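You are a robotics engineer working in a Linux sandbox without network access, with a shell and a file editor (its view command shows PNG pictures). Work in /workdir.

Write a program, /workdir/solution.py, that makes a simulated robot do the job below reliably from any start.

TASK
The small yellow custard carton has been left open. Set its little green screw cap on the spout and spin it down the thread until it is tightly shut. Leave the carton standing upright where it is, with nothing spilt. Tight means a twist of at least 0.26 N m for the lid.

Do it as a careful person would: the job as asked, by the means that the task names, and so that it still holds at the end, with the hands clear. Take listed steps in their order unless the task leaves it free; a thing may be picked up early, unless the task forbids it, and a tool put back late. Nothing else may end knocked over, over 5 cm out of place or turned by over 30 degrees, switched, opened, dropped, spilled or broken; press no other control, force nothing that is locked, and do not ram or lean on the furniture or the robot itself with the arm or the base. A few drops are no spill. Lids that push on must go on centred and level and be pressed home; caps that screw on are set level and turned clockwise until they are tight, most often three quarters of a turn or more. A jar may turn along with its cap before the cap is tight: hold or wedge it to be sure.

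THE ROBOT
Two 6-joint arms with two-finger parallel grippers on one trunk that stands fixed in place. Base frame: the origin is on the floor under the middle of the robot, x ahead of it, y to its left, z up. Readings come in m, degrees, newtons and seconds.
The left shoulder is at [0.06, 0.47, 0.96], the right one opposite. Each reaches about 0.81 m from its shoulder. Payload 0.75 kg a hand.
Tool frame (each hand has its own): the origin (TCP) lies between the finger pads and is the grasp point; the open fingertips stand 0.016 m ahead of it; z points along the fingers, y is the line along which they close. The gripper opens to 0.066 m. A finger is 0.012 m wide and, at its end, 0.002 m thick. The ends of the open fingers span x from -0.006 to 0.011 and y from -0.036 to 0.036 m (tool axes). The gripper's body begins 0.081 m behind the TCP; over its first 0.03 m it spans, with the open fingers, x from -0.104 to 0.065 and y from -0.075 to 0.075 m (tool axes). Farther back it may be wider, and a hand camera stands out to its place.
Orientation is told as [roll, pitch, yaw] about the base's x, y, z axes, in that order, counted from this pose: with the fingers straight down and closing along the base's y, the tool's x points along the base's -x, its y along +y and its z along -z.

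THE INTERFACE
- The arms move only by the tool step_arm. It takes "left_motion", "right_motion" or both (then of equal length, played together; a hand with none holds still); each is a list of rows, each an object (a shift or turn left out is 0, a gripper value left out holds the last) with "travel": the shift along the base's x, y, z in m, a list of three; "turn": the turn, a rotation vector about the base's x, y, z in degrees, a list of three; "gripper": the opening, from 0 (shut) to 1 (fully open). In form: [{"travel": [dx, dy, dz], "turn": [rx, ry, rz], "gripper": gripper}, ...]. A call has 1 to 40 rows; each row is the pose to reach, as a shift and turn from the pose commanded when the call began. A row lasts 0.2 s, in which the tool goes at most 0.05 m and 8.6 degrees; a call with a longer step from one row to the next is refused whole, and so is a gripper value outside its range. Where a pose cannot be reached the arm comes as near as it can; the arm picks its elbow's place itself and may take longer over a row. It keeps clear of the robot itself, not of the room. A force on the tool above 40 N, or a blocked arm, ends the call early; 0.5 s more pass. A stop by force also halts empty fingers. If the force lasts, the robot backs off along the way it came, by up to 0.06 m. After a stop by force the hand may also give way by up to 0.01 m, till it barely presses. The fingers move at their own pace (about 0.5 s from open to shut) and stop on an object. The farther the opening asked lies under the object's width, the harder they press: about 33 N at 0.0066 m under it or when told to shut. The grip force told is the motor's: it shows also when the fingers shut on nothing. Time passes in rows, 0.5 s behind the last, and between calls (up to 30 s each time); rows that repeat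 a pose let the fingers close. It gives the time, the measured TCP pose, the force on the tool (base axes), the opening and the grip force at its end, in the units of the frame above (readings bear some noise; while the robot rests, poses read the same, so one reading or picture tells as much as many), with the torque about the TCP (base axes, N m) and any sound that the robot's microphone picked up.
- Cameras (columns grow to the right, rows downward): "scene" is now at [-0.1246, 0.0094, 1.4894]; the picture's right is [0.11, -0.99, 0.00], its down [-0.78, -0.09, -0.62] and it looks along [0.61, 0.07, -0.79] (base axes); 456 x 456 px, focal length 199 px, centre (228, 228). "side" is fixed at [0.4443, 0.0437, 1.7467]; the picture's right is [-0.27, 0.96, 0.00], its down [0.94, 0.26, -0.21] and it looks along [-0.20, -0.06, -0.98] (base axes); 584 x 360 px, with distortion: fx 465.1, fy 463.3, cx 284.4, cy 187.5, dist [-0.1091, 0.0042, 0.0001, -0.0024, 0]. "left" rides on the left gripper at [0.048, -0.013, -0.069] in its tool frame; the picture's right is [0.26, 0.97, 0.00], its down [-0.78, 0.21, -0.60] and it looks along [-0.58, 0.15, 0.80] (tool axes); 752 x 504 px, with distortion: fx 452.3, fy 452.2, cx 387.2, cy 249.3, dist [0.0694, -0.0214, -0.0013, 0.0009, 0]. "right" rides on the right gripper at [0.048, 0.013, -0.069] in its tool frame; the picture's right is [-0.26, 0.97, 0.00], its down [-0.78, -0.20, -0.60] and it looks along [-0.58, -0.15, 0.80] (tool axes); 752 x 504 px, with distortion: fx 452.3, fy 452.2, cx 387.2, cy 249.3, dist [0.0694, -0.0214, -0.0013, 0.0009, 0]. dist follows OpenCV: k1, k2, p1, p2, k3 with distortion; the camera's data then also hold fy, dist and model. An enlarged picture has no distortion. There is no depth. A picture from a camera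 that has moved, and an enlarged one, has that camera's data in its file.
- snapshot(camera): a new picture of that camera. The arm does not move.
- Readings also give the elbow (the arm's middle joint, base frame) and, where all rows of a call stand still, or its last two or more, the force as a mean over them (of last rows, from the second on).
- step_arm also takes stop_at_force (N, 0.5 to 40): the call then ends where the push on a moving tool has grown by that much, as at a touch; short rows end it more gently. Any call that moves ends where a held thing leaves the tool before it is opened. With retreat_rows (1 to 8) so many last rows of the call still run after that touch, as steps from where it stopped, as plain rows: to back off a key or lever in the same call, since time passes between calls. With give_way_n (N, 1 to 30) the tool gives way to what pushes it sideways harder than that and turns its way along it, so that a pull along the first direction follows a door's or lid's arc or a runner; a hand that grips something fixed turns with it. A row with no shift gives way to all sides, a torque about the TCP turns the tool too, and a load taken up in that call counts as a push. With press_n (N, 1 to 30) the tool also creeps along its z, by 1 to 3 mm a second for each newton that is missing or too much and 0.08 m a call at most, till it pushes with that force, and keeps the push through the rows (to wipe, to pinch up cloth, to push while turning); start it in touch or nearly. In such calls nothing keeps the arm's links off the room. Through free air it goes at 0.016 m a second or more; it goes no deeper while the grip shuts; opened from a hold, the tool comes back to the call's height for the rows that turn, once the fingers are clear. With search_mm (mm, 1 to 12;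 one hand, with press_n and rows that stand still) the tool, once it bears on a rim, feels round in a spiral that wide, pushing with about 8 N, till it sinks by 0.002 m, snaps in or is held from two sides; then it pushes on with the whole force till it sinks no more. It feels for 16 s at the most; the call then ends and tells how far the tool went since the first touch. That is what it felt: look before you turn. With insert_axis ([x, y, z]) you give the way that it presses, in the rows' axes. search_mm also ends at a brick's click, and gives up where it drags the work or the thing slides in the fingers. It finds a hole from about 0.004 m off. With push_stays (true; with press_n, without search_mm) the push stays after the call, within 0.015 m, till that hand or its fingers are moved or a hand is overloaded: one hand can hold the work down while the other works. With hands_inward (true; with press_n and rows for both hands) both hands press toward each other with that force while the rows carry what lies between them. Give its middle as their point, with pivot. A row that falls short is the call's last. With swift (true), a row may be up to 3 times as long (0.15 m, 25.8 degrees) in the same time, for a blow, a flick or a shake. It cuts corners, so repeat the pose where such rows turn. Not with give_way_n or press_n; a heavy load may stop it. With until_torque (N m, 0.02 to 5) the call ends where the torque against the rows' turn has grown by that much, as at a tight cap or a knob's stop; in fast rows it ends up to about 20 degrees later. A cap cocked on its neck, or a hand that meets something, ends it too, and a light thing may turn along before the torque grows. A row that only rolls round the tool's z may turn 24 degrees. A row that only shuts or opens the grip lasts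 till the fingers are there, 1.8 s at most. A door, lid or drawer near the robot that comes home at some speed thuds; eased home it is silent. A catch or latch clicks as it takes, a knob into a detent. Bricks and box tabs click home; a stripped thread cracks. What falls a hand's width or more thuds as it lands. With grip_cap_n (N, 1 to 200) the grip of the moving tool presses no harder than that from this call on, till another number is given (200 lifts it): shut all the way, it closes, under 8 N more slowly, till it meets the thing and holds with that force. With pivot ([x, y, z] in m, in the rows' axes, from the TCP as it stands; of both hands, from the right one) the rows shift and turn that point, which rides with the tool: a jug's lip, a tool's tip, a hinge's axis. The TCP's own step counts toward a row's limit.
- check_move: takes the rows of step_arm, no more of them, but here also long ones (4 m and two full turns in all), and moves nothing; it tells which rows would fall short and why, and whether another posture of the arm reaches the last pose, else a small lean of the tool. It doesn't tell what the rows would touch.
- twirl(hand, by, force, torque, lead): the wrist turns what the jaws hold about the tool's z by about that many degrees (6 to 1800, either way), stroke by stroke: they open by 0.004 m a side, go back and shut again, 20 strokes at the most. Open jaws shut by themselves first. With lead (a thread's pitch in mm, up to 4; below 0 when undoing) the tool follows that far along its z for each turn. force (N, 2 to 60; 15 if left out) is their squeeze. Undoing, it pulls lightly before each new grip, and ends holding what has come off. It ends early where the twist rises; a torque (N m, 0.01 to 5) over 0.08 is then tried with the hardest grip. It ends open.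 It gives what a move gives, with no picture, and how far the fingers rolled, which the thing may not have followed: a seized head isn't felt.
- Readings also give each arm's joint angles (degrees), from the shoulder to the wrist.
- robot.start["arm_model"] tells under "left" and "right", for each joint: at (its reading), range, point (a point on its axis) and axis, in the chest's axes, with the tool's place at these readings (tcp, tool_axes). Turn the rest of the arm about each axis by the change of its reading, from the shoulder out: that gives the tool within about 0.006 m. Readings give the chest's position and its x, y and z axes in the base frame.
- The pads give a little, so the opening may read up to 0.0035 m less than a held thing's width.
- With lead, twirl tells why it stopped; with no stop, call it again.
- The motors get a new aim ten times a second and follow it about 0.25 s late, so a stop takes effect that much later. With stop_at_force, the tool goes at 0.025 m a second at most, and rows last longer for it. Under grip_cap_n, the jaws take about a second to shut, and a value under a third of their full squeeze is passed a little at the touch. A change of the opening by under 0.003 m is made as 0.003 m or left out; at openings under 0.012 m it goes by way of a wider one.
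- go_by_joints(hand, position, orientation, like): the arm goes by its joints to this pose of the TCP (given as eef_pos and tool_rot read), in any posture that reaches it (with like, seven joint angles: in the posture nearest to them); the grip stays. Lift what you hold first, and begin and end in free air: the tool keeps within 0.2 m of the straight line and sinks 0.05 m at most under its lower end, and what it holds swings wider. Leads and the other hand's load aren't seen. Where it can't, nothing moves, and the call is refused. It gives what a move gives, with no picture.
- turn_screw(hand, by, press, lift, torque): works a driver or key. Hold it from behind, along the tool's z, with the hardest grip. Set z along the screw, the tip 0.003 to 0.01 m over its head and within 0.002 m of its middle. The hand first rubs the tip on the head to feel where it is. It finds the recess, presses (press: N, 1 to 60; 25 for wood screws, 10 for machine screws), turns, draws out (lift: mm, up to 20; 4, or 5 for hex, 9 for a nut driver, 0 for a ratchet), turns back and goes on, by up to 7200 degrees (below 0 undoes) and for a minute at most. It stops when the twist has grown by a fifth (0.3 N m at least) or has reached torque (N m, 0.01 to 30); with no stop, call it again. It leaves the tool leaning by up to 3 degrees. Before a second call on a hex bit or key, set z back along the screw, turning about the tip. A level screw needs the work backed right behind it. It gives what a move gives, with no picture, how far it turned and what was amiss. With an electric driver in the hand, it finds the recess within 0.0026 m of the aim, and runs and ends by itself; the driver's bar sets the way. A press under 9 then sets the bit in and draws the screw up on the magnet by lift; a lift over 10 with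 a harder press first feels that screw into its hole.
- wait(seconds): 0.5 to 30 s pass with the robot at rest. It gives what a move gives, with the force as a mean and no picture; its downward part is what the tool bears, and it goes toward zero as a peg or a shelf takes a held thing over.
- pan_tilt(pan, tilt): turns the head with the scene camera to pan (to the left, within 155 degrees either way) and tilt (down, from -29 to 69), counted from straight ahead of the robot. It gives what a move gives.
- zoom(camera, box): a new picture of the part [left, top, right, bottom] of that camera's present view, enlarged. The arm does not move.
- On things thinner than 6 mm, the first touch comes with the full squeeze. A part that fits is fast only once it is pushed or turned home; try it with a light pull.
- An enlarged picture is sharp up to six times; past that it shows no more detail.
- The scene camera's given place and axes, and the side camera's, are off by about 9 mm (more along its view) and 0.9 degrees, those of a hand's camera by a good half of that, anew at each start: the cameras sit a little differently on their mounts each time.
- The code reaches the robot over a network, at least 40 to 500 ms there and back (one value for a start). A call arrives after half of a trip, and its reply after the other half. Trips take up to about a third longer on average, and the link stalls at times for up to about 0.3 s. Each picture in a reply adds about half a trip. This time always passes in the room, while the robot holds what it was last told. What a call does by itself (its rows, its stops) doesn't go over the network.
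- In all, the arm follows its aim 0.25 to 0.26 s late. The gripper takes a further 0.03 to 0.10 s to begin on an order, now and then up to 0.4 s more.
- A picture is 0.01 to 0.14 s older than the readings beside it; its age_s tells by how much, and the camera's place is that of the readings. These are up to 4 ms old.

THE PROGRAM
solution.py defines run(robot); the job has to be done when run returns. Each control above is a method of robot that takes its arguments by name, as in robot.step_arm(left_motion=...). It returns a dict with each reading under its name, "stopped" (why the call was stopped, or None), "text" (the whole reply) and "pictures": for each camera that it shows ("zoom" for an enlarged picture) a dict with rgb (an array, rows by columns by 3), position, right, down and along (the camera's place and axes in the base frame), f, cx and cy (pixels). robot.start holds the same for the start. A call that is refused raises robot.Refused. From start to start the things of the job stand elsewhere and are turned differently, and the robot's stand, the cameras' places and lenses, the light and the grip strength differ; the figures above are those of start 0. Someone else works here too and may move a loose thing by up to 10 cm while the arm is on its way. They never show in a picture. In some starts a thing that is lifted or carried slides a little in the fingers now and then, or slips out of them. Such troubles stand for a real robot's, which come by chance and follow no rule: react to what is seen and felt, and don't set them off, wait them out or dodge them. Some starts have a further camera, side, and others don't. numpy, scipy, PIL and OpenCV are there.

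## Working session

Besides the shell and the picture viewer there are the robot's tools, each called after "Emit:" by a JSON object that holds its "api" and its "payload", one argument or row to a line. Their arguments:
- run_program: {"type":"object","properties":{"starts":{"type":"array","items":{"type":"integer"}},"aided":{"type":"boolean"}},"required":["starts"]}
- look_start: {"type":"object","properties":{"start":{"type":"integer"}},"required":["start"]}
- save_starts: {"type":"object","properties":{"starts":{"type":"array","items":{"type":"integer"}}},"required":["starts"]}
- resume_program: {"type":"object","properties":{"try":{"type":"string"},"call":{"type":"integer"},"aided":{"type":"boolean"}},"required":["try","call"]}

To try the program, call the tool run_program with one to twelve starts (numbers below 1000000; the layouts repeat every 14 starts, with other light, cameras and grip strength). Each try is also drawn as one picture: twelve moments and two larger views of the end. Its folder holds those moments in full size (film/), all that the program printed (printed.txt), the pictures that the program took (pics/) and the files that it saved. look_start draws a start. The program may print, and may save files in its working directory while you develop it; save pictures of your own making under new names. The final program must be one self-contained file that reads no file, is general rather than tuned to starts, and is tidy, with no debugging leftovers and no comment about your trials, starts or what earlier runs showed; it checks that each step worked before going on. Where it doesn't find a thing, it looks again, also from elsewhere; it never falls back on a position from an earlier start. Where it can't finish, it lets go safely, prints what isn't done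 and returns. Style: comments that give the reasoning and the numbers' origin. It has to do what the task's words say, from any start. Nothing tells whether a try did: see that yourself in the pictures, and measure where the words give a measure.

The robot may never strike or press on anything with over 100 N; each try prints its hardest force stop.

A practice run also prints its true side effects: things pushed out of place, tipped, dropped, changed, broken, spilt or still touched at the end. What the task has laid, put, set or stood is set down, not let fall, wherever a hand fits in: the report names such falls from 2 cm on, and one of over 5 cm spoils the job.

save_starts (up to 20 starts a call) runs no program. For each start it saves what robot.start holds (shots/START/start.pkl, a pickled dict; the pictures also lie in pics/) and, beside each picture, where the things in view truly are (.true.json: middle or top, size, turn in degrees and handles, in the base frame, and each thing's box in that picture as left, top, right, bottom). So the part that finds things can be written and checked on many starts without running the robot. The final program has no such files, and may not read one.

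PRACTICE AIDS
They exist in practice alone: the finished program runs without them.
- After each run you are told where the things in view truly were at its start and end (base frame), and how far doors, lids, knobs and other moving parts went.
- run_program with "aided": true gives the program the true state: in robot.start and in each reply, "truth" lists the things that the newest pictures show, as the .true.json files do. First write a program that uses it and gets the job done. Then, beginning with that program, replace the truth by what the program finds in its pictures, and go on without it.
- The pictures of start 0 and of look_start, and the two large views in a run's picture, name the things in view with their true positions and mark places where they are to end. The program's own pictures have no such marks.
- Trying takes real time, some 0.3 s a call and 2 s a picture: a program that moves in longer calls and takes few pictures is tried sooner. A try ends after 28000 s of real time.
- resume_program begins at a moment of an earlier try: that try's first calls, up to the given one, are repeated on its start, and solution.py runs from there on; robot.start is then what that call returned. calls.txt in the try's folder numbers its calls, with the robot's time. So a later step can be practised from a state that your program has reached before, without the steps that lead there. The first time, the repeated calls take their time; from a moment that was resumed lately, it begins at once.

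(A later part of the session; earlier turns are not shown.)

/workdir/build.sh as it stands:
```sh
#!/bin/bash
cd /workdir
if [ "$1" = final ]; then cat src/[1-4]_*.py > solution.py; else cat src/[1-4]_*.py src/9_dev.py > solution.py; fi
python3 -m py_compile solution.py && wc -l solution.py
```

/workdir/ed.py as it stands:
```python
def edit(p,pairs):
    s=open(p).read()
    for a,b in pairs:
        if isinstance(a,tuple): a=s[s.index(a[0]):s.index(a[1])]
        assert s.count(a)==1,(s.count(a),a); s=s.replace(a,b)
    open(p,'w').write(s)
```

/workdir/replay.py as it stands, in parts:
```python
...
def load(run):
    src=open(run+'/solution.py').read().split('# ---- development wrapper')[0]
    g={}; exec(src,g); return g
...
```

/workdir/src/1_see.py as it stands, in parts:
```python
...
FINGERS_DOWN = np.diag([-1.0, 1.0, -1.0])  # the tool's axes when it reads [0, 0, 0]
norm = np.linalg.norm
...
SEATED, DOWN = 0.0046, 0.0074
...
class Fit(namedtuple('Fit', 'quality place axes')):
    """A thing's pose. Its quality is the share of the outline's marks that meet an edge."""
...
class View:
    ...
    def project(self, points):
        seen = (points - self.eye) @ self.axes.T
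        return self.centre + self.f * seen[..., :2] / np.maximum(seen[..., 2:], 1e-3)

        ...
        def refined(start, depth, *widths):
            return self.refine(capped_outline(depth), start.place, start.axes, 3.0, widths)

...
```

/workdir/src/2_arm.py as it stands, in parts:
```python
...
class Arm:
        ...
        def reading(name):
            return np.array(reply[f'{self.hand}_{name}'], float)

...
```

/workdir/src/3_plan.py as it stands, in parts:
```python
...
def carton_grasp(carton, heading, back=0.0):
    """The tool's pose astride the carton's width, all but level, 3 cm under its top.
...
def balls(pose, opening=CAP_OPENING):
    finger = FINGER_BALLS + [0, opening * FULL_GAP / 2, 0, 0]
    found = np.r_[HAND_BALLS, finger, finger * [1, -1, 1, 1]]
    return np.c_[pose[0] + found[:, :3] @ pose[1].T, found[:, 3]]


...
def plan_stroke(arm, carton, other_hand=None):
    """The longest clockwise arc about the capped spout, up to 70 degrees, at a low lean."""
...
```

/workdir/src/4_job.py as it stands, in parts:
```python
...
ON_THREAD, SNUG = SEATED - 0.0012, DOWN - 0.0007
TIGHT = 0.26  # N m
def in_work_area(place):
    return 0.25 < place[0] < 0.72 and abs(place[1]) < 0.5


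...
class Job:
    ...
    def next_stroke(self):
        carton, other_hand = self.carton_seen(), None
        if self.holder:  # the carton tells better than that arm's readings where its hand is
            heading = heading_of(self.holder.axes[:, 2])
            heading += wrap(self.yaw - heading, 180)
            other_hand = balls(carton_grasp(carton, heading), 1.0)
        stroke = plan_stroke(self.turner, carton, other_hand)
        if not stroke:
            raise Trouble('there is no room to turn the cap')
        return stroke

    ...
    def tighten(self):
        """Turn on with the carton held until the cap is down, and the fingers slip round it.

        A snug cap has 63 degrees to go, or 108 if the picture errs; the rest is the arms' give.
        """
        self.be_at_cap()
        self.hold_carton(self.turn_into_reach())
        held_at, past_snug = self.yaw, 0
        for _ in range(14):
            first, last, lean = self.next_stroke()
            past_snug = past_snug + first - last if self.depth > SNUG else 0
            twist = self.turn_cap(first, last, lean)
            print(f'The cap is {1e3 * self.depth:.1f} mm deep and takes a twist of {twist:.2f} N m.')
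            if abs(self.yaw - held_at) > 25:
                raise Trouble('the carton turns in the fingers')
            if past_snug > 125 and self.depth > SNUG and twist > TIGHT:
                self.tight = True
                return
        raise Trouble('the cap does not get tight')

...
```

```bash
cd /workdir; cat src/2_arm.py src/3_plan.py
```

```text
# ---------------------------------------------------------------- arms

JOINTS = [0, 1, 3, 4, 5, 6]  # the third of the seven readings belongs to a fixed joint
UPPER_ARM, FOREARM, WRIST = 0.306, 0.300, 0.200  # link lengths in the arm model
# The joints are springs with dry friction. From the readings of slow free moves: the degrees
# that a joint trails its aim per N m, and the N m that friction takes forward and backward.
GIVE = np.radians([0.25, 0.45, 0.25, 1.4, 0.7, 0.0])
FRICTION = np.array([[0.43, 1.8, 1.5, 0.09, 0.33, 0.0], [0.43, 3.1, 2.0, 0.09, 0.33, 0.0]])
FULL_GAP = 0.066
# The pads slip round the cap at 0.017 N m for each newton of grip. So this grip is a clutch that
# lets through 0.45 N m, and a grip of only 20 N still gives a third more than is asked for.
GRIP = 27
CLOSE_UP = np.array([400, 268])  # pixels of a hand's picture that hold the cap and the carton's top


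def line(start, end, step, turn_step):
    """Poses from start (left out) to end, at most step and turn_step apart."""
    shift, turned = end[0] - start[0], turn_vector(end[1] @ start[1].T)
    count = int(np.ceil(max(norm(shift) / step, norm(turned) / turn_step, 1)))
    return [(start[0] + shift * s, turn(turned * s) @ start[1])
            for s in np.arange(1, count + 1) / count]


def box_about(pixel, size, whole):
    corner = np.clip(pixel - size / 2, 0, whole - size).astype(int)
    return [*corner.tolist(), *(corner + size).tolist()]


class Arm:
    """An arm with its camera. Its readings are some millimetres and degrees off, but camera
    and fingers are off alike, so what it sees from close by is where it has to go."""

    def __init__(self, robot, hand):
        self.robot, self.hand, self.side = robot, hand, 1 if hand == 'left' else -1
        model, chest = robot.start['arm_model'][hand], np.array(robot.start['chest position'])
        self.zero_angles = np.radians(model['at'])[JOINTS]
        self.zero_place = chest + model['tcp']
        self.zero_axes = Rotation.from_matrix(np.transpose(model['tool_axes'])).as_matrix()
        self.pivots = chest + np.array(model['point'])[JOINTS]
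        self.hinges = [unit(model['axis'][joint]) for joint in JOINTS]
        self.shoulder = self.pivots[1]
        self.other = self.mount = None
        self.lags = FRICTION * GIVE
        self.camera_error, self.calibration = np.zeros(3), 0.0
        self.sense(robot.start)
        self.aim = self.angles + self.efforts * GIVE

    @property
    def pose(self):
        return self.place, self.axes

    def forward(self, angles):
        """The tool's place and axes at these joint angles, and its Jacobian."""
        R, shift, hinges, pivots = np.eye(3), np.zeros(3), [], []
        for hinge, pivot, angle in zip(self.hinges, self.pivots, angles - self.zero_angles):
            hinges.append(R @ hinge)
            pivots.append(R @ pivot + shift)
            joint = turn(hinge * np.degrees(angle))
            shift, R = shift + R @ (pivot - joint @ pivot), R @ joint
        place = R @ self.zero_place + shift
        jacobian = np.c_[np.cross(hinges, place - np.array(pivots)), hinges].T
        return place, R @ self.zero_axes, jacobian

    def inverse(self, place, axes, angles):
        for _ in range(50):
            at, R, jacobian = self.forward(angles)
            miss = np.r_[place - at, np.radians(turn_vector(axes @ R.T))]
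            if np.abs(miss).max() < 1e-6:
                break
            step = np.linalg.solve(jacobian.T @ jacobian + 1e-6 * np.eye(6), jacobian.T @ miss)
            angles = angles + step * min(1, 0.3 / np.abs(step).max())
        return angles

    def sense(self, reply):
        def reading(name):
            return np.array(reply[f'{self.hand}_{name}'], float)

        self.place, self.gap = reading('eef_pos'), float(reading('finger_gap'))
        self.axes = Rotation.from_euler('xyz', reading('tool_rot'), degrees=True).as_matrix() @ FINGERS_DOWN
        self.angles = self.inverse(*self.pose, np.radians(reading('joint angles'))[JOINTS])
        # The force told comes from the arm's three motors and the torque from the wrist's three.
        jacobian, force = self.forward(self.angles)[2], reading('wrist_force')
        load = np.r_[force, np.cross(-WRIST * self.axes[:, 2], force)]
        self.torque = reading('wrist_torque')
        self.efforts = -np.r_[(jacobian.T @ load)[:3], (jacobian[3:].T @ self.torque)[3:]]

    def call(self, control, aim=None, doubt=1.0, **arguments):
        """Run a control that moves this arm, and keep track of the joint angles it aims at.

        The aim that was meant gives way to the one that is felt by a share of doubt. Near a
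        straight wrist, though, the force told is off by 10 N and more.
        """
        reply = control(**arguments)
        self.sense(reply)
        self.other.sense(reply)
        felt = self.angles + self.efforts * GIVE
        doubt *= np.interp(abs(np.degrees(self.angles[4])), [10, 25], [0, 1])
        self.aim = felt if aim is None or reply['stopped'] else aim + doubt * (felt - aim)
        if reply['stopped']:
            raise Trouble(f"the {self.hand} arm was stopped: {reply['stopped']}")

    def step(self, rows, **options):
        self.call(self.robot.step_arm, **{f'{self.hand}_motion': rows}, **options)

    def follow(self, path, opening=None, push=None, rest=1, **options):
        """Go through these poses, aiming each joint ahead by its friction and its share of push (N).

        Without a push, a joint that sticks keeps the effort that it has built up that way.
        """
        angles = goal = self.angles
        built_up, way = self.aim - self.angles, np.zeros(6)
        aims = [self.forward(self.aim)[:2]]
        for pose in path:
            angles = self.inverse(*pose, angles)
            moves = np.abs(angles - goal) > np.radians(0.06)  # about 0.5 mm at the tool
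            way, goal = np.where(moves, np.sign(angles - goal), way), np.where(moves, angles, goal)
            lag = np.where(way > 0, *self.lags)
            if push is None:
                lead = way * np.maximum(lag, way * built_up)
            else:
                lead = way * lag + GIVE * (self.forward(angles)[2][:3].T @ push)
            aims += line(aims[-1], self.forward(goal + lead)[:2], 0.045, 8.0)
        grip = {} if opening is None else {'gripper': opening}
        rows = [{'travel': (place - aims[0][0]).tolist(),
                 'turn': turn_vector(axes @ aims[0][1].T).tolist(), **grip}
                for place, axes in aims[1:] + aims[-1:] * rest]
        # Over a long way the model's small errors add up, and the felt aim is the better one.
        short = np.abs(goal - self.angles).max() < 0.1
        self.step(rows, aim=goal + lead, doubt=0.4 if short else 1.0, **options)
        if short and push is None:  # friction varies with the load, so overshoots are learnt from
            overshoot = way * (self.angles - goal) * (lag > way * built_up)
            self.lags = np.clip(self.lags - 0.2 * overshoot * [way > 0, way < 0],
                                0.6 * FRICTION * GIVE, 1.3 * FRICTION * GIVE)

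    def move(self, place, axes, step=0.025, opening=None, push=None):
        path = line(self.pose, (place, axes), step, 5.0)
        for first in range(0, len(path), 28):
            self.follow(path[first:first + 28], opening, push)
        if norm(place - self.place) > 0.025 or norm(turn_vector(axes @ self.axes.T)) > 8:
            raise Trouble(f'the {self.hand} arm fell short of its goal')

    def settle(self, place, axes, tolerance, step=0.008):
        """Move, and go on correcting what friction leaves."""
        for _ in range(6):
            self.move(place, axes, step)
            if norm((place - self.place) * [1, 1, 0.75]) < tolerance:
                return

    def grip(self, opening, force=GRIP):
        """Work the fingers where the hand is, taking all strain out of the arm."""
        self.follow([self.pose], opening, rest=5, grip_cap_n=force)

    def press(self, direction):
        """Creep along direction, by 2 cm at the most, until the hand bears on something lightly."""
        self.step([{}] * 6, press_n=3, insert_axis=direction.tolist())

    def go_by_joints(self, place, axes):
        """Go to a pose for which the wrist may have to bend the other way, sparing the forearm
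        a half turn."""
        angles = wrap(np.degrees(self.inverse(place, axes, self.angles)))
        if abs(angles[3]) > 90:
            angles = wrap(angles * [1, 1, 1, 1, -1, 1] + [0, 0, 0, 180, 0, 180])
        orientation = Rotation.from_matrix(axes @ FINGERS_DOWN).as_euler('xyz', degrees=True)
        self.call(self.robot.go_by_joints, hand=self.hand, position=place.tolist(),
                  orientation=orientation.tolist(), like=np.insert(angles, 2, 0).tolist())

    def snapshot(self):
        picture = self.robot.snapshot(camera=self.hand)['pictures'][self.hand]
        view = View(picture, -self.axes @ self.camera_error)
        view.hide_fingers(*self.pose, self.gap)
        return view

    def look(self, point):
        """An enlarged view about this point."""
        pixel = self.mount.project((point - self.place) @ self.axes)
        box = box_about(pixel, CLOSE_UP, self.mount.size)
        view = View(self.robot.zoom(camera=self.hand, box=box)['pictures']['zoom'],
                    -self.axes @ self.camera_error)
        view.hide_fingers(*self.pose, self.gap)
        return view

    def calibrate(self):
        """Find how the camera really sits, from where it sees the open fingertips.
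        Of several calls, the one with the best fit counts."""
        view = View(self.robot.snapshot(camera=self.hand)['pictures'][self.hand])
        outline = finger_outline(self.gap)
        rough = view.search(outline, *self.pose, 0.02, 0.02, 0.4)
        fingers = view.refine(outline, rough.place, rough.axes, slack=0.5)
        if fingers.quality > self.calibration:
            self.calibration, self.mount = fingers.quality, view
            self.camera_error = (fingers.place + fingers.axes @ TIP - self.place) @ self.axes - TIP
            view.eye, view.axes = (view.eye - self.place) @ self.axes, view.axes @ self.axes


# ---------------------------------------------------------------- planning

COUNTER = 0.89  # height of the counter's top
RIM_HEIGHT = COUNTER + CARTON_HEIGHT
TRAVEL_HEIGHT = RIM_HEIGHT + 0.055  # here a leaning hand and its cap pass 3 cm over the spout
# Boxes (middle, half sizes, axes) to keep out of: the shelf overhead, the row of things under it.
FURNITURE = [(np.array([0.75, 0.0, 1.32]), np.array([0.2, 1.0, 0.1]), np.eye(3)),
             (np.array([0.82, 0.0, COUNTER]), np.array([0.2, 1.0, 0.085]), np.eye(3))]
# The hand as balls (x, y, z, radius): its rail, bracket, camera and wrist, and one finger.
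HAND_BALLS = np.array([(0, y, -0.092, 0.026) for y in (-0.052, -0.026, 0, 0.026, 0.052)]
                      + [(-0.045, 0, -0.105, 0.024), (-0.078, 0, -0.11, 0.032), (0.055, 0, -0.078, 0.032),
                         (0, 0, -0.14, 0.04), (0, 0, -0.2, 0.04)])
FINGER_BALLS = np.array([(0.003, 0.002, 0.01, 0.007), (0.002, 0.005, -0.004, 0.011),
                         (0, 0.009, -0.025, 0.016), (0, 0.015, -0.055, 0.024)])
CAP_OPENING = 0.7  # leaves 1 cm on either side of the cap
STANDOFF = 0.05  # from this far back the camera sees a thing that is 2 cm out of its place
HOVER = 0.012  # this far over their grasp, the fingertips clear the cap
# Room is the least margin that a pose leaves. AMPLE covers the head camera's error.
AMPLE, TIGHT_ROOM = 0.03, 0.012

Grasp = namedtuple('Grasp', 'room heading lean')
Stroke = namedtuple('Stroke', 'first last lean')


def standing(place, yaw=0.0):
    return Fit(1.0, np.asarray(place, float), upright(UP, yaw))


def backed_off(pose, distance=STANDOFF):
    return pose[0] - distance * pose[1][:, 2], pose[1]


def cap_grasp(cap, heading, lean, rise=0.0):
    """The tool's pose astride the cap, the fingertips' lowest corner 2 mm over its rim.

    The tips reach 4 mm past its axis, for on their very ends the cap slips at half the twist.
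    To rise, the hand backs off along the fingers, which keeps the cap in its picture.
    """
    axes, slant = orient(heading, lean, cap.axis), np.radians(lean)
    tip = upright(cap.axis) @ (0.004 * level(heading) + (0.002 + TIP_HALF * np.sin(slant)) * UP)
    return backed_off((cap.place + tip - axes @ TIP, axes), rise / np.cos(slant))


def carton_grasp(carton, heading, back=0.0):
    """The tool's pose astride the carton's width, all but level, 3 cm under its top.

    That is as high as the fingers fit under the other hand, and the camera clears the counter.
    Farther back the hand points down more, to see more of the carton.
    """
    place = upright(carton.axis) @ (-0.033 * UP - (0.024 + back) * level(heading))
    return carton.place + place, orient(heading, 88 - 110 * back, carton.axis)


def balls(pose, opening=CAP_OPENING):
    finger = FINGER_BALLS + [0, opening * FULL_GAP / 2, 0, 0]
    found = np.r_[HAND_BALLS, finger, finger * [1, -1, 1, 1]]
    return np.c_[pose[0] + found[:, :3] @ pose[1].T, found[:, 3]]


def room(arm, poses, carton=None, other_hand=None):
    """The least margin of these poses: to things, to the ends of reach, to a straight wrist."""
    boxes = list(FURNITURE)
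    if carton:
        boxes.append((carton.place + CARTON_MIDDLE, CARTON_HALF + [0.002, 0.002, 0.011], carton.axes))
    margins = []
    for place, axes in poses:
        out = place - WRIST * axes[:, 2] - arm.shoulder
        span = norm(out)
        cosine = (span ** 2 + FOREARM ** 2 - UPPER_ARM ** 2) / (2 * span * FOREARM)
        slope = np.arcsin(out[2] / span) - np.arccos(min(cosine, 1.0))
        bend = angle_between(np.cos(slope) * level(heading_of(out)) + np.sin(slope) * UP, axes[:, 2])
        # Within 2.5 cm of full stretch, or 8 degrees of a straight wrist, small moves get coarse.
        margins += [2 * (0.582 - span), span - 0.2, 0.002 * (bend - 6)]
        hand = balls((place, axes))
        for middle, half, box_axes in boxes:
            outside = np.maximum(np.abs((hand[:, :3] - middle) @ box_axes) - half, 0)
            margins.append((norm(outside, axis=1) - hand[:, 3]).min())
        if other_hand is not None:
            apart = norm(hand[:, None, :3] - other_hand[:, :3], axis=2)
            margins.append((apart - hand[:, 3:] - other_hand[:, 3]).min())
    return min(margins)


def headings(arm, place, step):
    """The headings from which an arm may come at a place, the straightest first."""
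    return heading_of(place - arm.shoulder) + np.array(sorted(range(-90, 91, step), key=abs))


def way_out(pose):
    """Poses along the way from a grasp back and up to the travelling height."""
    near = backed_off(pose)
    above = np.r_[near[0][:2], max(near[0][2], TRAVEL_HEIGHT)], near[1]
    return [pose, near] + line(near, above, 0.04, 90)


def plan_grasp(arm, cap, lean, carton=None):
    """The straightest way to hold the cap at this place that leaves ample room, or else the most."""
    best = Grasp(-1.0, 0.0, lean)
    for heading in headings(arm, cap.place, 10):
        found = min(room(arm, way_out(cap_grasp(cap, heading, lean)), carton), AMPLE)
        if found > best.room:
            best = Grasp(found, heading, lean)
        if found == AMPLE:
            break
    return best


def plan_carry(arms, cap, goal, carton):
    """The arm and grasp that take the cap to the goal with the most room, and that room.

    The cap keeps its lean in the fingers. Under 30 degrees the camera sees too little of its
    wall; over 45 the camera would touch the counter.
    """
    def obstacle(thing):
        return carton if thing.place[2] < RIM_HEIGHT - 0.03 else None

    plans = []
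    for arm in sorted(arms, key=lambda arm: norm(goal.place - arm.shoulder)):
        for lean in (35, 40, 30, 45):
            pick, put = (plan_grasp(arm, thing, lean, obstacle(thing)) for thing in (cap, goal))
            plans.append((min(pick.room, put.room), arm, pick))
            if plans[-1][0] == AMPLE:
                return plans[-1]
    return max(plans, key=lambda plan: plan[0])


def plan_stroke(arm, carton, other_hand=None):
    """The longest clockwise arc about the capped spout, up to 70 degrees, at a low lean."""
    cap = standing(carton.place - SEATED * UP)
    fan = np.sort(headings(arm, cap.place, 5))[::-1]
    best, best_score = None, 0.0
    for lean in (35, 45, 55, 65):
        rooms = [room(arm, way_out(cap_grasp(cap, heading, lean)), other_hand=other_hand)
                 for heading in fan]
        for first in range(len(fan)):
            for last in range(first + 6, min(first + 15, len(fan))):
                least = min(*rooms[first:last + 1], AMPLE)
                skew = abs(fan[first] + fan[last] - fan[0] - fan[-1]) / 2
                score = fan[first] - fan[last] + 1500 * least - 0.7 * (lean - 35) - 0.05 * skew
                if least >= TIGHT_ROOM and score > best_score:
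                    best, best_score = Stroke(fan[first], fan[last], lean), score
    return best


def plan_hold(holder, turner, carton):
    """The heading from which the holder can take the carton and leave room for strokes, or None.

    The fingers span only the carton's width; they square it up if it is 10 degrees askew.
    """
    straight = heading_of(carton.place - holder.shoulder)
    along = wrap(carton.yaw - straight, 180)
    for askew in (0, 5, 10):
        heading = straight + along - np.sign(along) * askew
        poses = [carton_grasp(carton, heading, back) for back in (0, 0.05, 0.11)]
        if room(holder, poses) >= TIGHT_ROOM:
            stroke = plan_stroke(turner, carton, balls(poses[0], 1.0))
            if stroke and stroke.first - stroke.last >= 45:
                return heading
    return None
```

```bash
cd /workdir; cat > /tmp/ed_final.py <<'EOF'
import sys; sys.path.insert(0,'/workdir')
from ed import edit
edit('/workdir/src/4_job.py', [
("""        A snug cap has 63 degrees to go, or 108 if the picture errs; the rest is the arms' give.
""", """        A snug cap has 63 degrees to go, or 108 if the picture errs; the rest is the arms' give.
        The stroke that first meets the stop may end before the full twist has built up, so
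        it takes two under load.
"""),
("held_at, past_snug = self.yaw, 0", "held_at, past_snug, loaded = self.yaw, 0, 0"),
("""            if past_snug > 125 and self.depth > SNUG and twist > TIGHT:
""", """            loaded += self.depth > SNUG and twist > TIGHT
            if past_snug > 125 and loaded >= 2 and self.depth > SNUG and twist > TIGHT:
"""),
])
EOF
python3 /tmp/ed_final.py; ./build.sh final; awk 'length>102{print FILENAME": "FNR": "length": "$0}' src/[1-4]_*.py
```

```text
1343 solution.py
src/1_see.py: 106: 105: FINGER_HULL = (((-0.0025, 0.0085), (-0.0005, 0.002), 0.0165), ((-0.013, 0.015), (0.002, 0.0155), -0.016))
src/1_see.py: 342: 104:                 best = Fit(quality, place + pixel_size * np.array([x - m, y - m]) @ self.axes[:2], axes)
src/1_see.py: 377: 105:             rates = np.transpose([((self.project(place + arms + 0.01 * nudge) - pixels) * normals).sum(1)
src/1_see.py: 418: 103:         fits = [(refined(cap, depth, 0.6, 0.4), depth) for depth in np.arange(0, DOWN + 0.001, 0.0005)]
src/2_arm.py: 81: 108:         self.axes = Rotation.from_euler('xyz', reading('tool_rot'), degrees=True).as_matrix() @ FINGERS_DOWN
src/3_plan.py: 13: 106:                       + [(-0.045, 0, -0.105, 0.024), (-0.078, 0, -0.11, 0.032), (0.055, 0, -0.078, 0.032),
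src/4_job.py: 108: 103:             if in_work_area(middle) and len(tried) < 3 and all(norm(middle - t) > 0.06 for t in tried):
src/4_job.py: 373: 103:             if self.home and norm(now.place - before.place) > 0.03:  # someone has given it a new place
src/4_job.py: 398: 104:             # A free carton wanders as it turns. Up to 1 cm a stroke it can be led back without tipping.
src/4_job.py: 435: 103:         first, last, lean = plan_stroke(self.turner, carton, balls(carton_grasp(carton, heading), 1.0))
src/4_job.py: 485: 103:         """Let go of the carton and turn it back by its cap, which takes a tenth of the cap's twist."""
```

```bash
cd /workdir; cat > /tmp/ed_final.py <<'EOF'
import sys; sys.path.insert(0,'/workdir')
from ed import edit
edit('/workdir/src/1_see.py', [
("""FINGER_HULL = (((-0.0025, 0.0085), (-0.0005, 0.002), 0.0165), ((-0.013, 0.015), (0.002, 0.0155), -0.016))
""", """FINGER_HULL = (((-0.0025, 0.0085), (-0.0005, 0.002), 0.0165),
               ((-0.013, 0.015), (0.002, 0.0155), -0.016))
"""),
("""                best = Fit(quality, place + pixel_size * np.array([x - m, y - m]) @ self.axes[:2], axes)
""", """                shift = pixel_size * np.array([x - m, y - m]) @ self.axes[:2]
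                best = Fit(quality, place + shift, axes)
"""),
("""            rates = np.transpose([((self.project(place + arms + 0.01 * nudge) - pixels) * normals).sum(1)
                                  for nudge in nudges]) / 0.01 / scale
""", """            nudged = [self.project(place + arms + 0.01 * nudge) - pixels for nudge in nudges]
            rates = (np.array(nudged) * normals).sum(2).T / 0.01 / scale
"""),
("""        fits = [(refined(cap, depth, 0.6, 0.4), depth) for depth in np.arange(0, DOWN + 0.001, 0.0005)]
""", """        fits = [(refined(cap, depth, 0.6, 0.4), depth)
                for depth in np.arange(0, DOWN + 0.001, 0.0005)]
"""),
])
edit('/workdir/src/2_arm.py', [
("""        self.axes = Rotation.from_euler('xyz', reading('tool_rot'), degrees=True).as_matrix() @ FINGERS_DOWN
""", """        turned = Rotation.from_euler('xyz', reading('tool_rot'), degrees=True)
        self.axes = turned.as_matrix() @ FINGERS_DOWN
"""),
])
edit('/workdir/src/3_plan.py', [
("""                      + [(-0.045, 0, -0.105, 0.024), (-0.078, 0, -0.11, 0.032), (0.055, 0, -0.078, 0.032),
                         (0, 0, -0.14, 0.04), (0, 0, -0.2, 0.04)])
""", """                      + [(-0.045, 0, -0.105, 0.024), (-0.078, 0, -0.11, 0.032),
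                         (0.055, 0, -0.078, 0.032), (0, 0, -0.14, 0.04), (0, 0, -0.2, 0.04)])
"""),
])
edit('/workdir/src/4_job.py', [
("""            if in_work_area(middle) and len(tried) < 3 and all(norm(middle - t) > 0.06 for t in tried):
""", """            untried = all(norm(middle - other) > 0.06 for other in tried)
            if in_work_area(middle) and untried and len(tried) < 3:
"""),
("""            if self.home and norm(now.place - before.place) > 0.03:  # someone has given it a new place
""", """            if self.home and norm(now.place - before.place) > 0.03:  # someone else has moved it
"""),
("""            # A free carton wanders as it turns. Up to 1 cm a stroke it can be led back without tipping.
""", """            # A free carton wanders as it turns. By 8 mm a stroke it can be led back without tipping.
"""),
("""        first, last, lean = plan_stroke(self.turner, carton, balls(carton_grasp(carton, heading), 1.0))
""", """        other_hand = balls(carton_grasp(carton, heading), 1.0)
        first, last, lean = plan_stroke(self.turner, carton, other_hand)
"""),
('''        """Let go of the carton and turn it back by its cap, which takes a tenth of the cap's twist."""
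''', '''        """Let go of the carton and turn it back by its cap; that takes a tenth of the cap's twist."""
'''),
("""            loaded += self.depth > SNUG and twist > TIGHT
            if past_snug > 125 and loaded >= 2 and self.depth > SNUG and twist > TIGHT:
                self.tight = True
                return
""", """            if self.depth > SNUG and twist > TIGHT:
                loaded += 1
                if loaded >= 2 and past_snug > 125:
                    self.tight = True
                    return
"""),
])
EOF
python3 /tmp/ed_final.py; ./build.sh final; awk 'length>102{print FILENAME": "FNR": "length": "$0}' src/[1-4]_*.py; python3 -m pyflakes solution.py 2>&1 | head; grep -n "open(\|import\|pickle\|truth" solution.py; tail -20 solution.py
```

```text
1350 solution.py
python3.13: No module named pyflakes
10:from collections import namedtuple
11:from contextlib import suppress
13:import cv2
14:import numpy as np
15:from scipy.ndimage import map_coordinates
16:from scipy.spatial.transform import Rotation
        for _ in range(tries):
            try:
                step()
                return True
            except (Trouble, self.robot.Refused) as trouble:
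                print(f'Trouble: {trouble}.')
                self.turner = None  # whatever comes next begins with a fresh look
        return False


def run(robot):
    job = Job(robot)
    if job.attempt(job.work, 8):
        print('The carton is tightly shut.')
        return
    if not job.attempt(job.leave, 1):
        job.attempt(job.clear_away, 2)
        print('Not done: things may not stand as they stood.')
    if not job.tight:
        print('Not done: the cap is', 'not known to be tight.' if job.seated else 'not on the spout.')
```

Emit:
{"api": "run_program", "payload": {
  "starts": [28012,42013,56000,70001,84002,98003,112004,126005,140006,154007,168008,182009],
  "aided": false
}}

```text
start 28012: the program ran to its end; ended at 286 s after 194 calls; force stops 0; side effects: none; picture: runs/030_start28012/film.png
truly, at the start (base frame, m): custard carton middle [0.405, 0.054, 0.956], turned -16.0 degrees; lid middle [0.41, -0.05, 0.895], turned 90.0 degrees; mug middle [0.609, 0.063, 1.294], turned -122.0 degrees; mug middle [0.61, 0.231, 1.294], turned -129.0 degrees; soup bowl middle [0.664, -0.107, 1.281], turned -89.0 degrees; apple middle [0.66, -0.1, 0.923], turned -170.0 degrees; apple middle [0.66, 0.1, 0.92], turned 90.0 degrees; apple middle [0.66, 0.0, 0.92], turned 140.0 degrees
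truly, at the end (base frame, m): custard carton middle [0.404, 0.053, 0.956], turned -12.0 degrees; fruit bowl middle [0.55, 0.5, 0.932], turned 90.0 degrees; mug middle [0.613, 0.395, 1.294], turned -120.0 degrees; lid middle [0.404, 0.053, 1.021], turned -161.0 degrees; mug middle [0.61, 0.231, 1.294], turned -129.0 degrees; soup bowl middle [0.668, -0.308, 1.281], turned -90.0 degrees; dresser top drawer middle [0.482, -0.292, 0.739], slid to 0.0 (shut 0.0, open 0.3)
truly, parts that move: dresser top drawer slides from 0 (shut) to 300 (open) mm: 0 at the start, 0 to 0 on the way, 0 at the end; dresser third drawer slides from 0 (shut) to 300 (open) mm: 0 at the start, 0 to 0 on the way, 0 at the end
The cap sits 4.7 mm deep on the spout.
The cap is 5.2 mm deep and takes a twist of 0.00 N m.
The cap is 5.9 mm deep and takes a twist of 0.03 N m.
The cap is 6.4 mm deep and takes a twist of 0.00 N m.
The cap is 7.0 mm deep and takes a twist of 0.04 N m.
The cap is 7.4 mm deep and takes a twist of 0.18 N m.
The cap is 7.6 mm deep and takes a twist of 0.53 N m.
The cap is 7.6 mm deep and takes a twist of 0.69 N m.
The carton is tightly shut.

start 42013: the program ran to its end; ended at 304 s after 196 calls; force stops 0; side effects: none; picture: runs/030_start42013/film.png
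truly, at the start (base frame, m): custard carton middle [0.528, 0.161, 0.956], turned 40.0 degrees; mug middle [0.61, 0.181, 1.294], turned -129.0 degrees; mug middle [0.613, 0.345, 1.294], turned -120.0 degrees; lid middle [0.41, -0.1, 0.895], turned 90.0 degrees; soup bowl middle [0.668, -0.358, 1.281], turned -90.0 degrees; mug middle [0.609, 0.013, 1.294], turned -122.0 degrees; fruit bowl middle [0.55, 0.45, 0.932], turned 90.0 degrees
truly, at the end (base frame, m): custard carton middle [0.528, 0.162, 0.956], turned 42.0 degrees; fruit bowl middle [0.55, 0.45, 0.932], turned 90.0 degrees; lid middle [0.528, 0.162, 1.021], turned -154.0 degrees; mug middle [0.613, 0.345, 1.294], turned -120.0 degrees; soup bowl middle [0.668, -0.358, 1.281], turned -90.0 degrees; mug middle [0.61, 0.181, 1.294], turned -129.0 degrees; dresser top drawer middle [0.482, -0.342, 0.739], slid to 0.0 (shut 0.0, open 0.3); cake plate middle [0.681, 0.572, 1.26], turned -81.0 degrees; cake plate middle [0.681, 0.572, 1.269], turned -58.0 degrees; cake plate middle [0.681, 0.572, 1.279], turned -35.0 degrees; apple middle [0.66, -0.25, 0.92], turned -120.0 degrees; cake plate middle [0.681, 0.572, 1.288], turned -12.0 degrees; cake plate middle [0.681, 0.572, 1.297], turned 11.0 degrees
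truly, parts that move: dresser top drawer slides from 0 (shut) to 300 (open) mm: 0 at the start, 0 to 0 on the way, 0 at the end; dresser third drawer slides from 0 (shut) to 300 (open) mm: 0 at the start, 0 to 0 on the way, 0 at the end
The cap sits 4.6 mm deep on the spout.
The cap is 5.1 mm deep and takes a twist of 0.00 N m.
The cap is 5.6 mm deep and takes a twist of 0.00 N m.
The cap is 6.1 mm deep and takes a twist of 0.00 N m.
The cap is 6.6 mm deep and takes a twist of 0.00 N m.
The cap is 7.0 mm deep and takes a twist of 0.01 N m.
The cap is 7.4 mm deep and takes a twist of 0.28 N m.
The cap is 7.5 mm deep and takes a twist of 0.43 N m.
The cap is 7.5 mm deep and takes a twist of 0.44 N m.
The carton is tightly shut.

start 56000: the program ran to its end; ended at 339 s after 211 calls; force stops 0; side effects: none; picture: runs/030_start56000/film.png
truly, at the start (base frame, m): custard carton middle [0.43, 0.09, 0.956], turned -17.0 degrees; lid middle [0.41, -0.05, 0.895], turned 90.0 degrees; mug middle [0.609, 0.063, 1.294], turned -122.0 degrees; mug middle [0.61, 0.231, 1.294], turned -129.0 degrees; soup bowl middle [0.664, -0.107, 1.281], turned -89.0 degrees; apple middle [0.66, -0.1, 0.923], turned -170.0 degrees; apple middle [0.66, 0.1, 0.92], turned 90.0 degrees; apple middle [0.66, 0.0, 0.92], turned 140.0 degrees
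truly, at the end (base frame, m): custard carton middle [0.429, 0.091, 0.956], turned -16.0 degrees; fruit bowl middle [0.55, 0.5, 0.932], turned 90.0 degrees; mug middle [0.613, 0.395, 1.294], turned -120.0 degrees; lid middle [0.429, 0.091, 1.021], turned -153.0 degrees; mug middle [0.61, 0.231, 1.294], turned -129.0 degrees; soup bowl middle [0.668, -0.308, 1.281], turned -90.0 degrees; dresser top drawer middle [0.482, -0.292, 0.739], slid to 0.0 (shut 0.0, open 0.3)
truly, parts that move: dresser top drawer slides from 0 (shut) to 300 (open) mm: 0 at the start, 0 to 0 on the way, 0 at the end; dresser third drawer slides from 0 (shut) to 300 (open) mm: 0 at the start, 0 to 0 on the way, 0 at the end
The cap sits 4.6 mm deep on the spout.
The cap is 7.5 mm deep and takes a twist of 0.50 N m.
The cap is 7.5 mm deep and takes a twist of 0.43 N m.
The carton is tightly shut.

start 70001: the program ran to its end; ended at 319 s after 224 calls; force stops 0; side effects: none; picture: runs/030_start70001/film.png
truly, at the start (base frame, m): custard carton middle [0.527, -0.032, 0.956], turned 173.0 degrees; lid middle [0.46, -0.05, 0.895], turned 90.0 degrees; mug middle [0.659, 0.063, 1.294], turned -122.0 degrees; mug middle [0.66, 0.231, 1.294], turned -129.0 degrees; soup bowl middle [0.714, -0.107, 1.281], turned -89.0 degrees
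truly, at the end (base frame, m): custard carton middle [0.532, -0.039, 0.956], turned 173.0 degrees; fruit bowl middle [0.6, 0.5, 0.932], turned 90.0 degrees; mug middle [0.663, 0.395, 1.294], turned -120.0 degrees; mug middle [0.66, 0.231, 1.294], turned -129.0 degrees
truly, parts that move: dresser top drawer slides from 0 (shut) to 300 (open) mm: 0 at the start, 0 to 0 on the way, 0 at the end; dresser third drawer slides from 0 (shut) to 300 (open) mm: 0 at the start, 0 to 0 on the way, 0 at the end
The cap sits 4.7 mm deep on the spout.
The cap is 7.6 mm deep and takes a twist of 0.46 N m.
The cap is 7.5 mm deep and takes a twist of 0.37 N m.
The cap is 7.6 mm deep and takes a twist of 0.45 N m.
The carton is tightly shut.

start 84002: the program ran to its end; ended at 247 s after 141 calls; force stops 0; side effects: none; picture: runs/030_start84002/film.png
truly, at the start (base frame, m): custard carton middle [0.439, 0.1, 0.956], turned 89.0 degrees; lid middle [0.41, -0.05, 0.895], turned 90.0 degrees; mug middle [0.61, 0.231, 1.294], turned -129.0 degrees; mug middle [0.609, 0.063, 1.294], turned -122.0 degrees; mug middle [0.613, 0.395, 1.294], turned -120.0 degrees; soup bowl middle [0.664, -0.107, 1.281], turned -89.0 degrees; apple middle [0.66, -0.1, 0.923], turned -170.0 degrees; apple middle [0.66, 0.1, 0.92], turned 90.0 degrees; apple middle [0.66, -0.2, 0.92], turned -120.0 degrees
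truly, at the end (base frame, m): custard carton middle [0.438, 0.101, 0.956], turned 91.0 degrees; fruit bowl middle [0.55, 0.5, 0.932], turned 90.0 degrees; mug middle [0.613, 0.395, 1.294], turned -120.0 degrees; lid middle [0.438, 0.101, 1.021], turned 153.0 degrees; mug middle [0.61, 0.231, 1.294], turned -129.0 degrees; soup bowl middle [0.668, -0.308, 1.281], turned -90.0 degrees; dresser top drawer middle [0.482, -0.292, 0.739], slid to 0.0 (shut 0.0, open 0.3)
truly, parts that move: dresser top drawer slides from 0 (shut) to 300 (open) mm: 0 at the start, 0 to 0 on the way, 0 at the end; dresser third drawer slides from 0 (shut) to 300 (open) mm: 0 at the start, 0 to 0 on the way, 0 at the end
The cap sits 4.6 mm deep on the spout.
The cap is 5.6 mm deep and takes a twist of 0.00 N m.
The cap is 6.4 mm deep and takes a twist of 0.00 N m.
The cap is 6.8 mm deep and takes a twist of 0.01 N m.
The cap is 7.5 mm deep and takes a twist of 0.50 N m.
The cap is 7.5 mm deep and takes a twist of 0.49 N m.
The carton is tightly shut.

start 98003: the program ran to its end; ended at 222 s after 158 calls; force stops 0; side effects: none; picture: runs/030_start98003/film.png
truly, at the start (base frame, m): custard carton middle [0.453, 0.124, 0.956], turned -63.0 degrees; lid middle [0.41, -0.1, 0.895], turned 90.0 degrees; mug middle [0.61, 0.181, 1.294], turned -129.0 degrees; mug middle [0.609, 0.013, 1.294], turned -122.0 degrees; mug middle [0.613, 0.345, 1.294], turned -120.0 degrees; fruit bowl middle [0.55, 0.45, 0.932], turned 90.0 degrees; soup bowl middle [0.664, -0.157, 1.281], turned -89.0 degrees; apple middle [0.66, 0.05, 0.92], turned 90.0 degrees; apple middle [0.66, -0.05, 0.92], turned 140.0 degrees; apple middle [0.66, -0.15, 0.923], turned -170.0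 degrees
truly, at the end (base frame, m): custard carton middle [0.447, 0.123, 0.956], turned -63.0 degrees; fruit bowl middle [0.55, 0.45, 0.932], turned 90.0 degrees; lid middle [0.447, 0.123, 1.021], turned -163.0 degrees; mug middle [0.613, 0.345, 1.294], turned -120.0 degrees; soup bowl middle [0.668, -0.358, 1.281], turned -90.0 degrees; mug middle [0.61, 0.181, 1.294], turned -129.0 degrees; dresser top drawer middle [0.482, -0.342, 0.739], slid to 0.0 (shut 0.0, open 0.3); cake plate middle [0.681, 0.572, 1.26], turned -81.0 degrees; cake plate middle [0.681, 0.572, 1.269], turned -58.0 degrees; cake plate middle [0.681, 0.572, 1.279], turned -35.0 degrees; cake plate middle [0.681, 0.572, 1.288], turned -12.0 degrees; apple middle [0.66, -0.25, 0.92], turned -120.0 degrees; cake plate middle [0.681, 0.572, 1.297], turned 11.0 degrees
truly, parts that move: dresser top drawer slides from 0 (shut) to 300 (open) mm: 0 at the start, 0 to 0 on the way, 0 at the end; dresser third drawer slides from 0 (shut) to 300 (open) mm: 0 at the start, 0 to 0 on the way, 0 at the end
The cap sits 4.6 mm deep on the spout.
The cap is 6.9 mm deep and takes a twist of 0.00 N m.
The cap is 7.4 mm deep and takes a twist of 0.37 N m.
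The cap is 7.5 mm deep and takes a twist of 0.42 N m.
The carton is tightly shut.

start 112004: the program ran to its end; ended at 251 s after 147 calls; force stops 0; side effects: none; picture: runs/030_start112004/film.png
truly, at the start (base frame, m): custard carton middle [0.473, 0.087, 0.956], turned -82.0 degrees; lid middle [0.41, -0.05, 0.895], turned 90.0 degrees; mug middle [0.61, 0.231, 1.294], turned -129.0 degrees; mug middle [0.609, 0.063, 1.294], turned -122.0 degrees; soup bowl middle [0.664, -0.107, 1.281], turned -89.0 degrees; mug middle [0.613, 0.395, 1.294], turned -120.0 degrees; apple middle [0.66, 0.1, 0.92], turned 90.0 degrees; apple middle [0.66, -0.1, 0.923], turned -170.0 degrees; apple middle [0.66, 0.0, 0.92], turned 140.0 degrees; fruit bowl middle [0.55, 0.5, 0.932], turned 90.0 degrees
truly, at the end (base frame, m): custard carton middle [0.47, 0.088, 0.956], turned -85.0 degrees; fruit bowl middle [0.55, 0.5, 0.932], turned 90.0 degrees; mug middle [0.613, 0.395, 1.294], turned -120.0 degrees; lid middle [0.47, 0.088, 1.021], turned 155.0 degrees; mug middle [0.61, 0.231, 1.294], turned -129.0 degrees; soup bowl middle [0.668, -0.308, 1.281], turned -90.0 degrees; dresser top drawer middle [0.482, -0.292, 0.739], slid to 0.0 (shut 0.0, open 0.3)
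truly, parts that move: dresser top drawer slides from 0 (shut) to 300 (open) mm: 0 at the start, 0 to 0 on the way, 0 at the end; dresser third drawer slides from 0 (shut) to 300 (open) mm: 0 at the start, 0 to 0 on the way, 0 at the end
The cap sits 4.6 mm deep on the spout.
The cap is 5.4 mm deep and takes a twist of 0.00 N m.
The cap is 6.2 mm deep and takes a twist of 0.03 N m.
The cap is 6.9 mm deep and takes a twist of 0.05 N m.
The cap is 7.5 mm deep and takes a twist of 0.41 N m.
The cap is 7.6 mm deep and takes a twist of 0.57 N m.
The carton is tightly shut.

start 126005: the program ran to its end; ended at 339 s after 254 calls; force stops 0; side effects: passata carton/cap on the floor; picture: runs/030_start126005/film.png
truly, at the start (base frame, m): custard carton middle [0.437, 0.167, 0.956], turned 127.0 degrees; lid middle [0.41, -0.1, 0.895], turned 90.0 degrees; mug middle [0.61, 0.181, 1.294], turned -129.0 degrees; mug middle [0.609, 0.013, 1.294], turned -122.0 degrees; mug middle [0.613, 0.345, 1.294], turned -120.0 degrees; fruit bowl middle [0.55, 0.45, 0.932], turned 90.0 degrees; soup bowl middle [0.664, -0.157, 1.281], turned -89.0 degrees; apple middle [0.66, -0.05, 0.92], turned 140.0 degrees; apple middle [0.66, -0.15, 0.923], turned -170.0 degrees; apple middle [0.66, 0.05, 0.92], turned 90.0 degrees
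truly, at the end (base frame, m): custard carton middle [0.438, 0.166, 0.956], turned 126.0 degrees; fruit bowl middle [0.55, 0.45, 0.932], turned 90.0 degrees; mug middle [0.613, 0.345, 1.294], turned -120.0 degrees; soup bowl middle [0.668, -0.358, 1.281], turned -90.0 degrees; mug middle [0.61, 0.181, 1.294], turned -129.0 degrees; cake plate middle [0.681, 0.572, 1.26], turned -81.0 degrees; cake plate middle [0.681, 0.572, 1.269], turned -58.0 degrees; cake plate middle [0.681, 0.572, 1.279], turned -35.0 degrees; dresser top drawer middle [0.482, -0.342, 0.739], slid to 0.0 (shut 0.0, open 0.3); cake plate middle [0.681, 0.572, 1.288], turned -12.0 degrees; cake plate middle [0.681, 0.572, 1.297], turned 11.0 degrees
truly, parts that move: dresser top drawer slides from 0 (shut) to 300 (open) mm: 0 at the start, 0 to 0 on the way, 0 at the end; dresser third drawer slides from 0 (shut) to 300 (open) mm: 0 at the start, 0 to 0 on the way, 0 at the end; dresser right door turns from 0 (shut) to 100 (open) degrees: 0 at the start, 0 to 0 on the way, 0 at the end
Trouble: the left arm was stopped: stopped in row 4 (left hand): the held thing left the tool; the commanded pose is now the measured one.
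Trouble: the left arm fell short of its goal.
Trouble: the left arm fell short of its goal.
Trouble: the left arm fell short of its goal.
Trouble: the carton has been moved.
Trouble: the carton has been moved.
Trouble: the cap does not go onto the spout.
Trouble: the cap does not go onto the spout.
Trouble: the left arm was stopped: stopped in row 10 (left hand): the held thing left the tool; the commanded pose is now the measured one.
Not done: things may not stand as they stood.
Not done: the cap is not on the spout.

start 140006: the program ran to its end; ended at 282 s after 182 calls; force stops 0; side effects: none; picture: runs/030_start140006/film.png
truly, at the start (base frame, m): custard carton middle [0.485, 0.07, 0.956], turned -48.0 degrees; lid middle [0.41, -0.05, 0.895], turned 90.0 degrees; mug middle [0.609, 0.063, 1.294], turned -122.0 degrees; mug middle [0.61, 0.232, 1.294], turned -129.0 degrees; soup bowl middle [0.665, -0.107, 1.281], turned -89.0 degrees; apple middle [0.66, -0.1, 0.923], turned -170.0 degrees; apple middle [0.66, 0.0, 0.92], turned 140.0 degrees
truly, at the end (base frame, m): custard carton middle [0.475, 0.075, 0.956], turned -48.0 degrees; fruit bowl middle [0.55, 0.5, 0.932], turned 90.0 degrees; mug middle [0.613, 0.395, 1.294], turned -120.0 degrees; mug middle [0.61, 0.232, 1.294], turned -129.0 degrees; lid middle [0.475, 0.075, 1.021], turned -178.0 degrees; soup bowl middle [0.668, -0.308, 1.281], turned -90.0 degrees; dresser top drawer middle [0.482, -0.292, 0.739], slid to 0.0 (shut 0.0, open 0.3)
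truly, parts that move: dresser top drawer slides from 0 (shut) to 300 (open) mm: 0 at the start, 0 to 0 on the way, 0 at the end; dresser third drawer slides from 0 (shut) to 300 (open) mm: 0 at the start, 0 to 0 on the way, 0 at the end
The cap sits 4.7 mm deep on the spout.
The cap is 6.7 mm deep and takes a twist of 0.05 N m.
The cap is 7.4 mm deep and takes a twist of 0.15 N m.
The cap is 7.6 mm deep and takes a twist of 0.43 N m.
The cap is 7.5 mm deep and takes a twist of 0.41 N m.
The carton is tightly shut.

start 154007: the program ran to its end; ended at 306 s after 205 calls; force stops 0; side effects: none; picture: runs/030_start154007/film.png
truly, at the start (base frame, m): custard carton middle [0.393, 0.188, 0.956], turned -1.0 degrees; lid middle [0.41, 0.0, 0.895], turned 90.0 degrees; mug middle [0.61, 0.281, 1.294], turned -129.0 degrees; mug middle [0.609, 0.113, 1.294], turned -122.0 degrees; mug middle [0.613, 0.445, 1.294], turned -120.0 degrees; soup bowl middle [0.664, -0.057, 1.281], turned -89.0 degrees; apple middle [0.66, -0.05, 0.923], turned -170.0 degrees; fruit bowl middle [0.55, 0.55, 0.932], turned 90.0 degrees; apple middle [0.66, 0.05, 0.92], turned 140.0 degrees; apple middle [0.66, -0.15, 0.92], turned -120.0 degrees
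truly, at the end (base frame, m): custard carton middle [0.389, 0.19, 0.956], turned -3.0 degrees; lid middle [0.389, 0.19, 1.021], turned -170.0 degrees; fruit bowl middle [0.55, 0.55, 0.932], turned 90.0 degrees; mug middle [0.613, 0.445, 1.294], turned -120.0 degrees; mug middle [0.61, 0.281, 1.294], turned -129.0 degrees; soup bowl middle [0.668, -0.258, 1.281], turned -90.0 degrees
truly, parts that move: dresser top drawer slides from 0 (shut) to 300 (open) mm: 0 at the start, 0 to 0 on the way, 0 at the end; dresser third drawer slides from 0 (shut) to 300 (open) mm: 0 at the start, 0 to 0 on the way, 0 at the end
The cap sits 4.7 mm deep on the spout.
The cap is 7.6 mm deep and takes a twist of 0.41 N m.
The cap is 7.6 mm deep and takes a twist of 0.39 N m.
The carton is tightly shut.

start 168008: the program ran to its end; ended at 324 s after 212 calls; force stops 0; side effects: none; picture: runs/030_start168008/film.png
truly, at the start (base frame, m): custard carton middle [0.426, 0.192, 0.956], turned -173.0 degrees; lid middle [0.41, -0.1, 0.895], turned 90.0 degrees; mug middle [0.61, 0.181, 1.294], turned -129.0 degrees; mug middle [0.609, 0.013, 1.294], turned -122.0 degrees; mug middle [0.613, 0.345, 1.294], turned -120.0 degrees; fruit bowl middle [0.55, 0.45, 0.932], turned 90.0 degrees; soup bowl middle [0.664, -0.157, 1.281], turned -89.0 degrees; apple middle [0.66, -0.05, 0.92], turned 140.0 degrees; apple middle [0.66, -0.15, 0.923], turned -170.0 degrees; apple middle [0.66, 0.05, 0.92], turned 90.0 degrees
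truly, at the end (base frame, m): custard carton middle [0.425, 0.193, 0.956], turned -172.0 degrees; lid middle [0.425, 0.193, 1.021], turned -158.0 degrees; fruit bowl middle [0.55, 0.45, 0.932], turned 90.0 degrees; mug middle [0.613, 0.345, 1.294], turned -120.0 degrees; soup bowl middle [0.668, -0.358, 1.281], turned -90.0 degrees; dresser top drawer middle [0.482, -0.342, 0.739], slid to 0.0 (shut 0.0, open 0.3); mug middle [0.61, 0.181, 1.294], turned -129.0 degrees; cake plate middle [0.681, 0.572, 1.26], turned -81.0 degrees; cake plate middle [0.681, 0.572, 1.269], turned -58.0 degrees; cake plate middle [0.681, 0.572, 1.279], turned -35.0 degrees; cake plate middle [0.681, 0.572, 1.288], turned -12.0 degrees; apple middle [0.66, -0.25, 0.92], turned -120.0 degrees; cake plate middle [0.681, 0.572, 1.297], turned 11.0 degrees
truly, parts that move: dresser top drawer slides from 0 (shut) to 300 (open) mm: 0 at the start, 0 to 0 on the way, 0 at the end; dresser third drawer slides from 0 (shut) to 300 (open) mm: 0 at the start, 0 to 0 on the way, 0 at the end
The cap sits 4.6 mm deep on the spout.
The cap is 7.6 mm deep and takes a twist of 0.78 N m.
The cap is 7.6 mm deep and takes a twist of 0.69 N m.
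The carton is tightly shut.

start 182009: the program ran to its end; ended at 270 s after 181 calls; force stops 0; side effects: none; picture: runs/030_start182009/film.png
truly, at the start (base frame, m): custard carton middle [0.544, 0.113, 0.956], turned -82.0 degrees; lid middle [0.41, 0.05, 0.895], turned 90.0 degrees; mug middle [0.609, 0.163, 1.294], turned -122.0 degrees; mug middle [0.61, 0.331, 1.294], turned -129.0 degrees; soup bowl middle [0.664, -0.007, 1.281], turned -89.0 degrees; apple middle [0.66, -0.1, 0.92], turned -120.0 degrees; apple middle [0.66, 0.0, 0.923], turned -170.0 degrees; soup bowl middle [0.668, -0.208, 1.281], turned -90.0 degrees; apple middle [0.66, 0.2, 0.92], turned 90.0 degrees
truly, at the end (base frame, m): custard carton middle [0.539, 0.112, 0.956], turned -79.0 degrees; mug middle [0.61, 0.331, 1.294], turned -129.0 degrees; mug middle [0.613, 0.495, 1.294], turned -120.0 degrees; fruit bowl middle [0.55, 0.6, 0.932], turned 90.0 degrees; lid middle [0.539, 0.112, 1.021], turned -108.0 degrees; mug middle [0.609, 0.163, 1.294], turned -122.0 degrees
truly, parts that move: dresser top drawer slides from 0 (shut) to 300 (open) mm: 0 at the start, 0 to 0 on the way, 0 at the end; dresser third drawer slides from 0 (shut) to 300 (open) mm: 0 at the start, 0 to 0 on the way, 0 at the end
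The cap sits 4.6 mm deep on the spout.
The cap is 6.0 mm deep and takes a twist of 0.15 N m.
The cap is 6.8 mm deep and takes a twist of 0.06 N m.
The cap is 7.4 mm deep and takes a twist of 0.40 N m.
The cap is 7.6 mm deep and takes a twist of 0.66 N m.
The carton is tightly shut.
```

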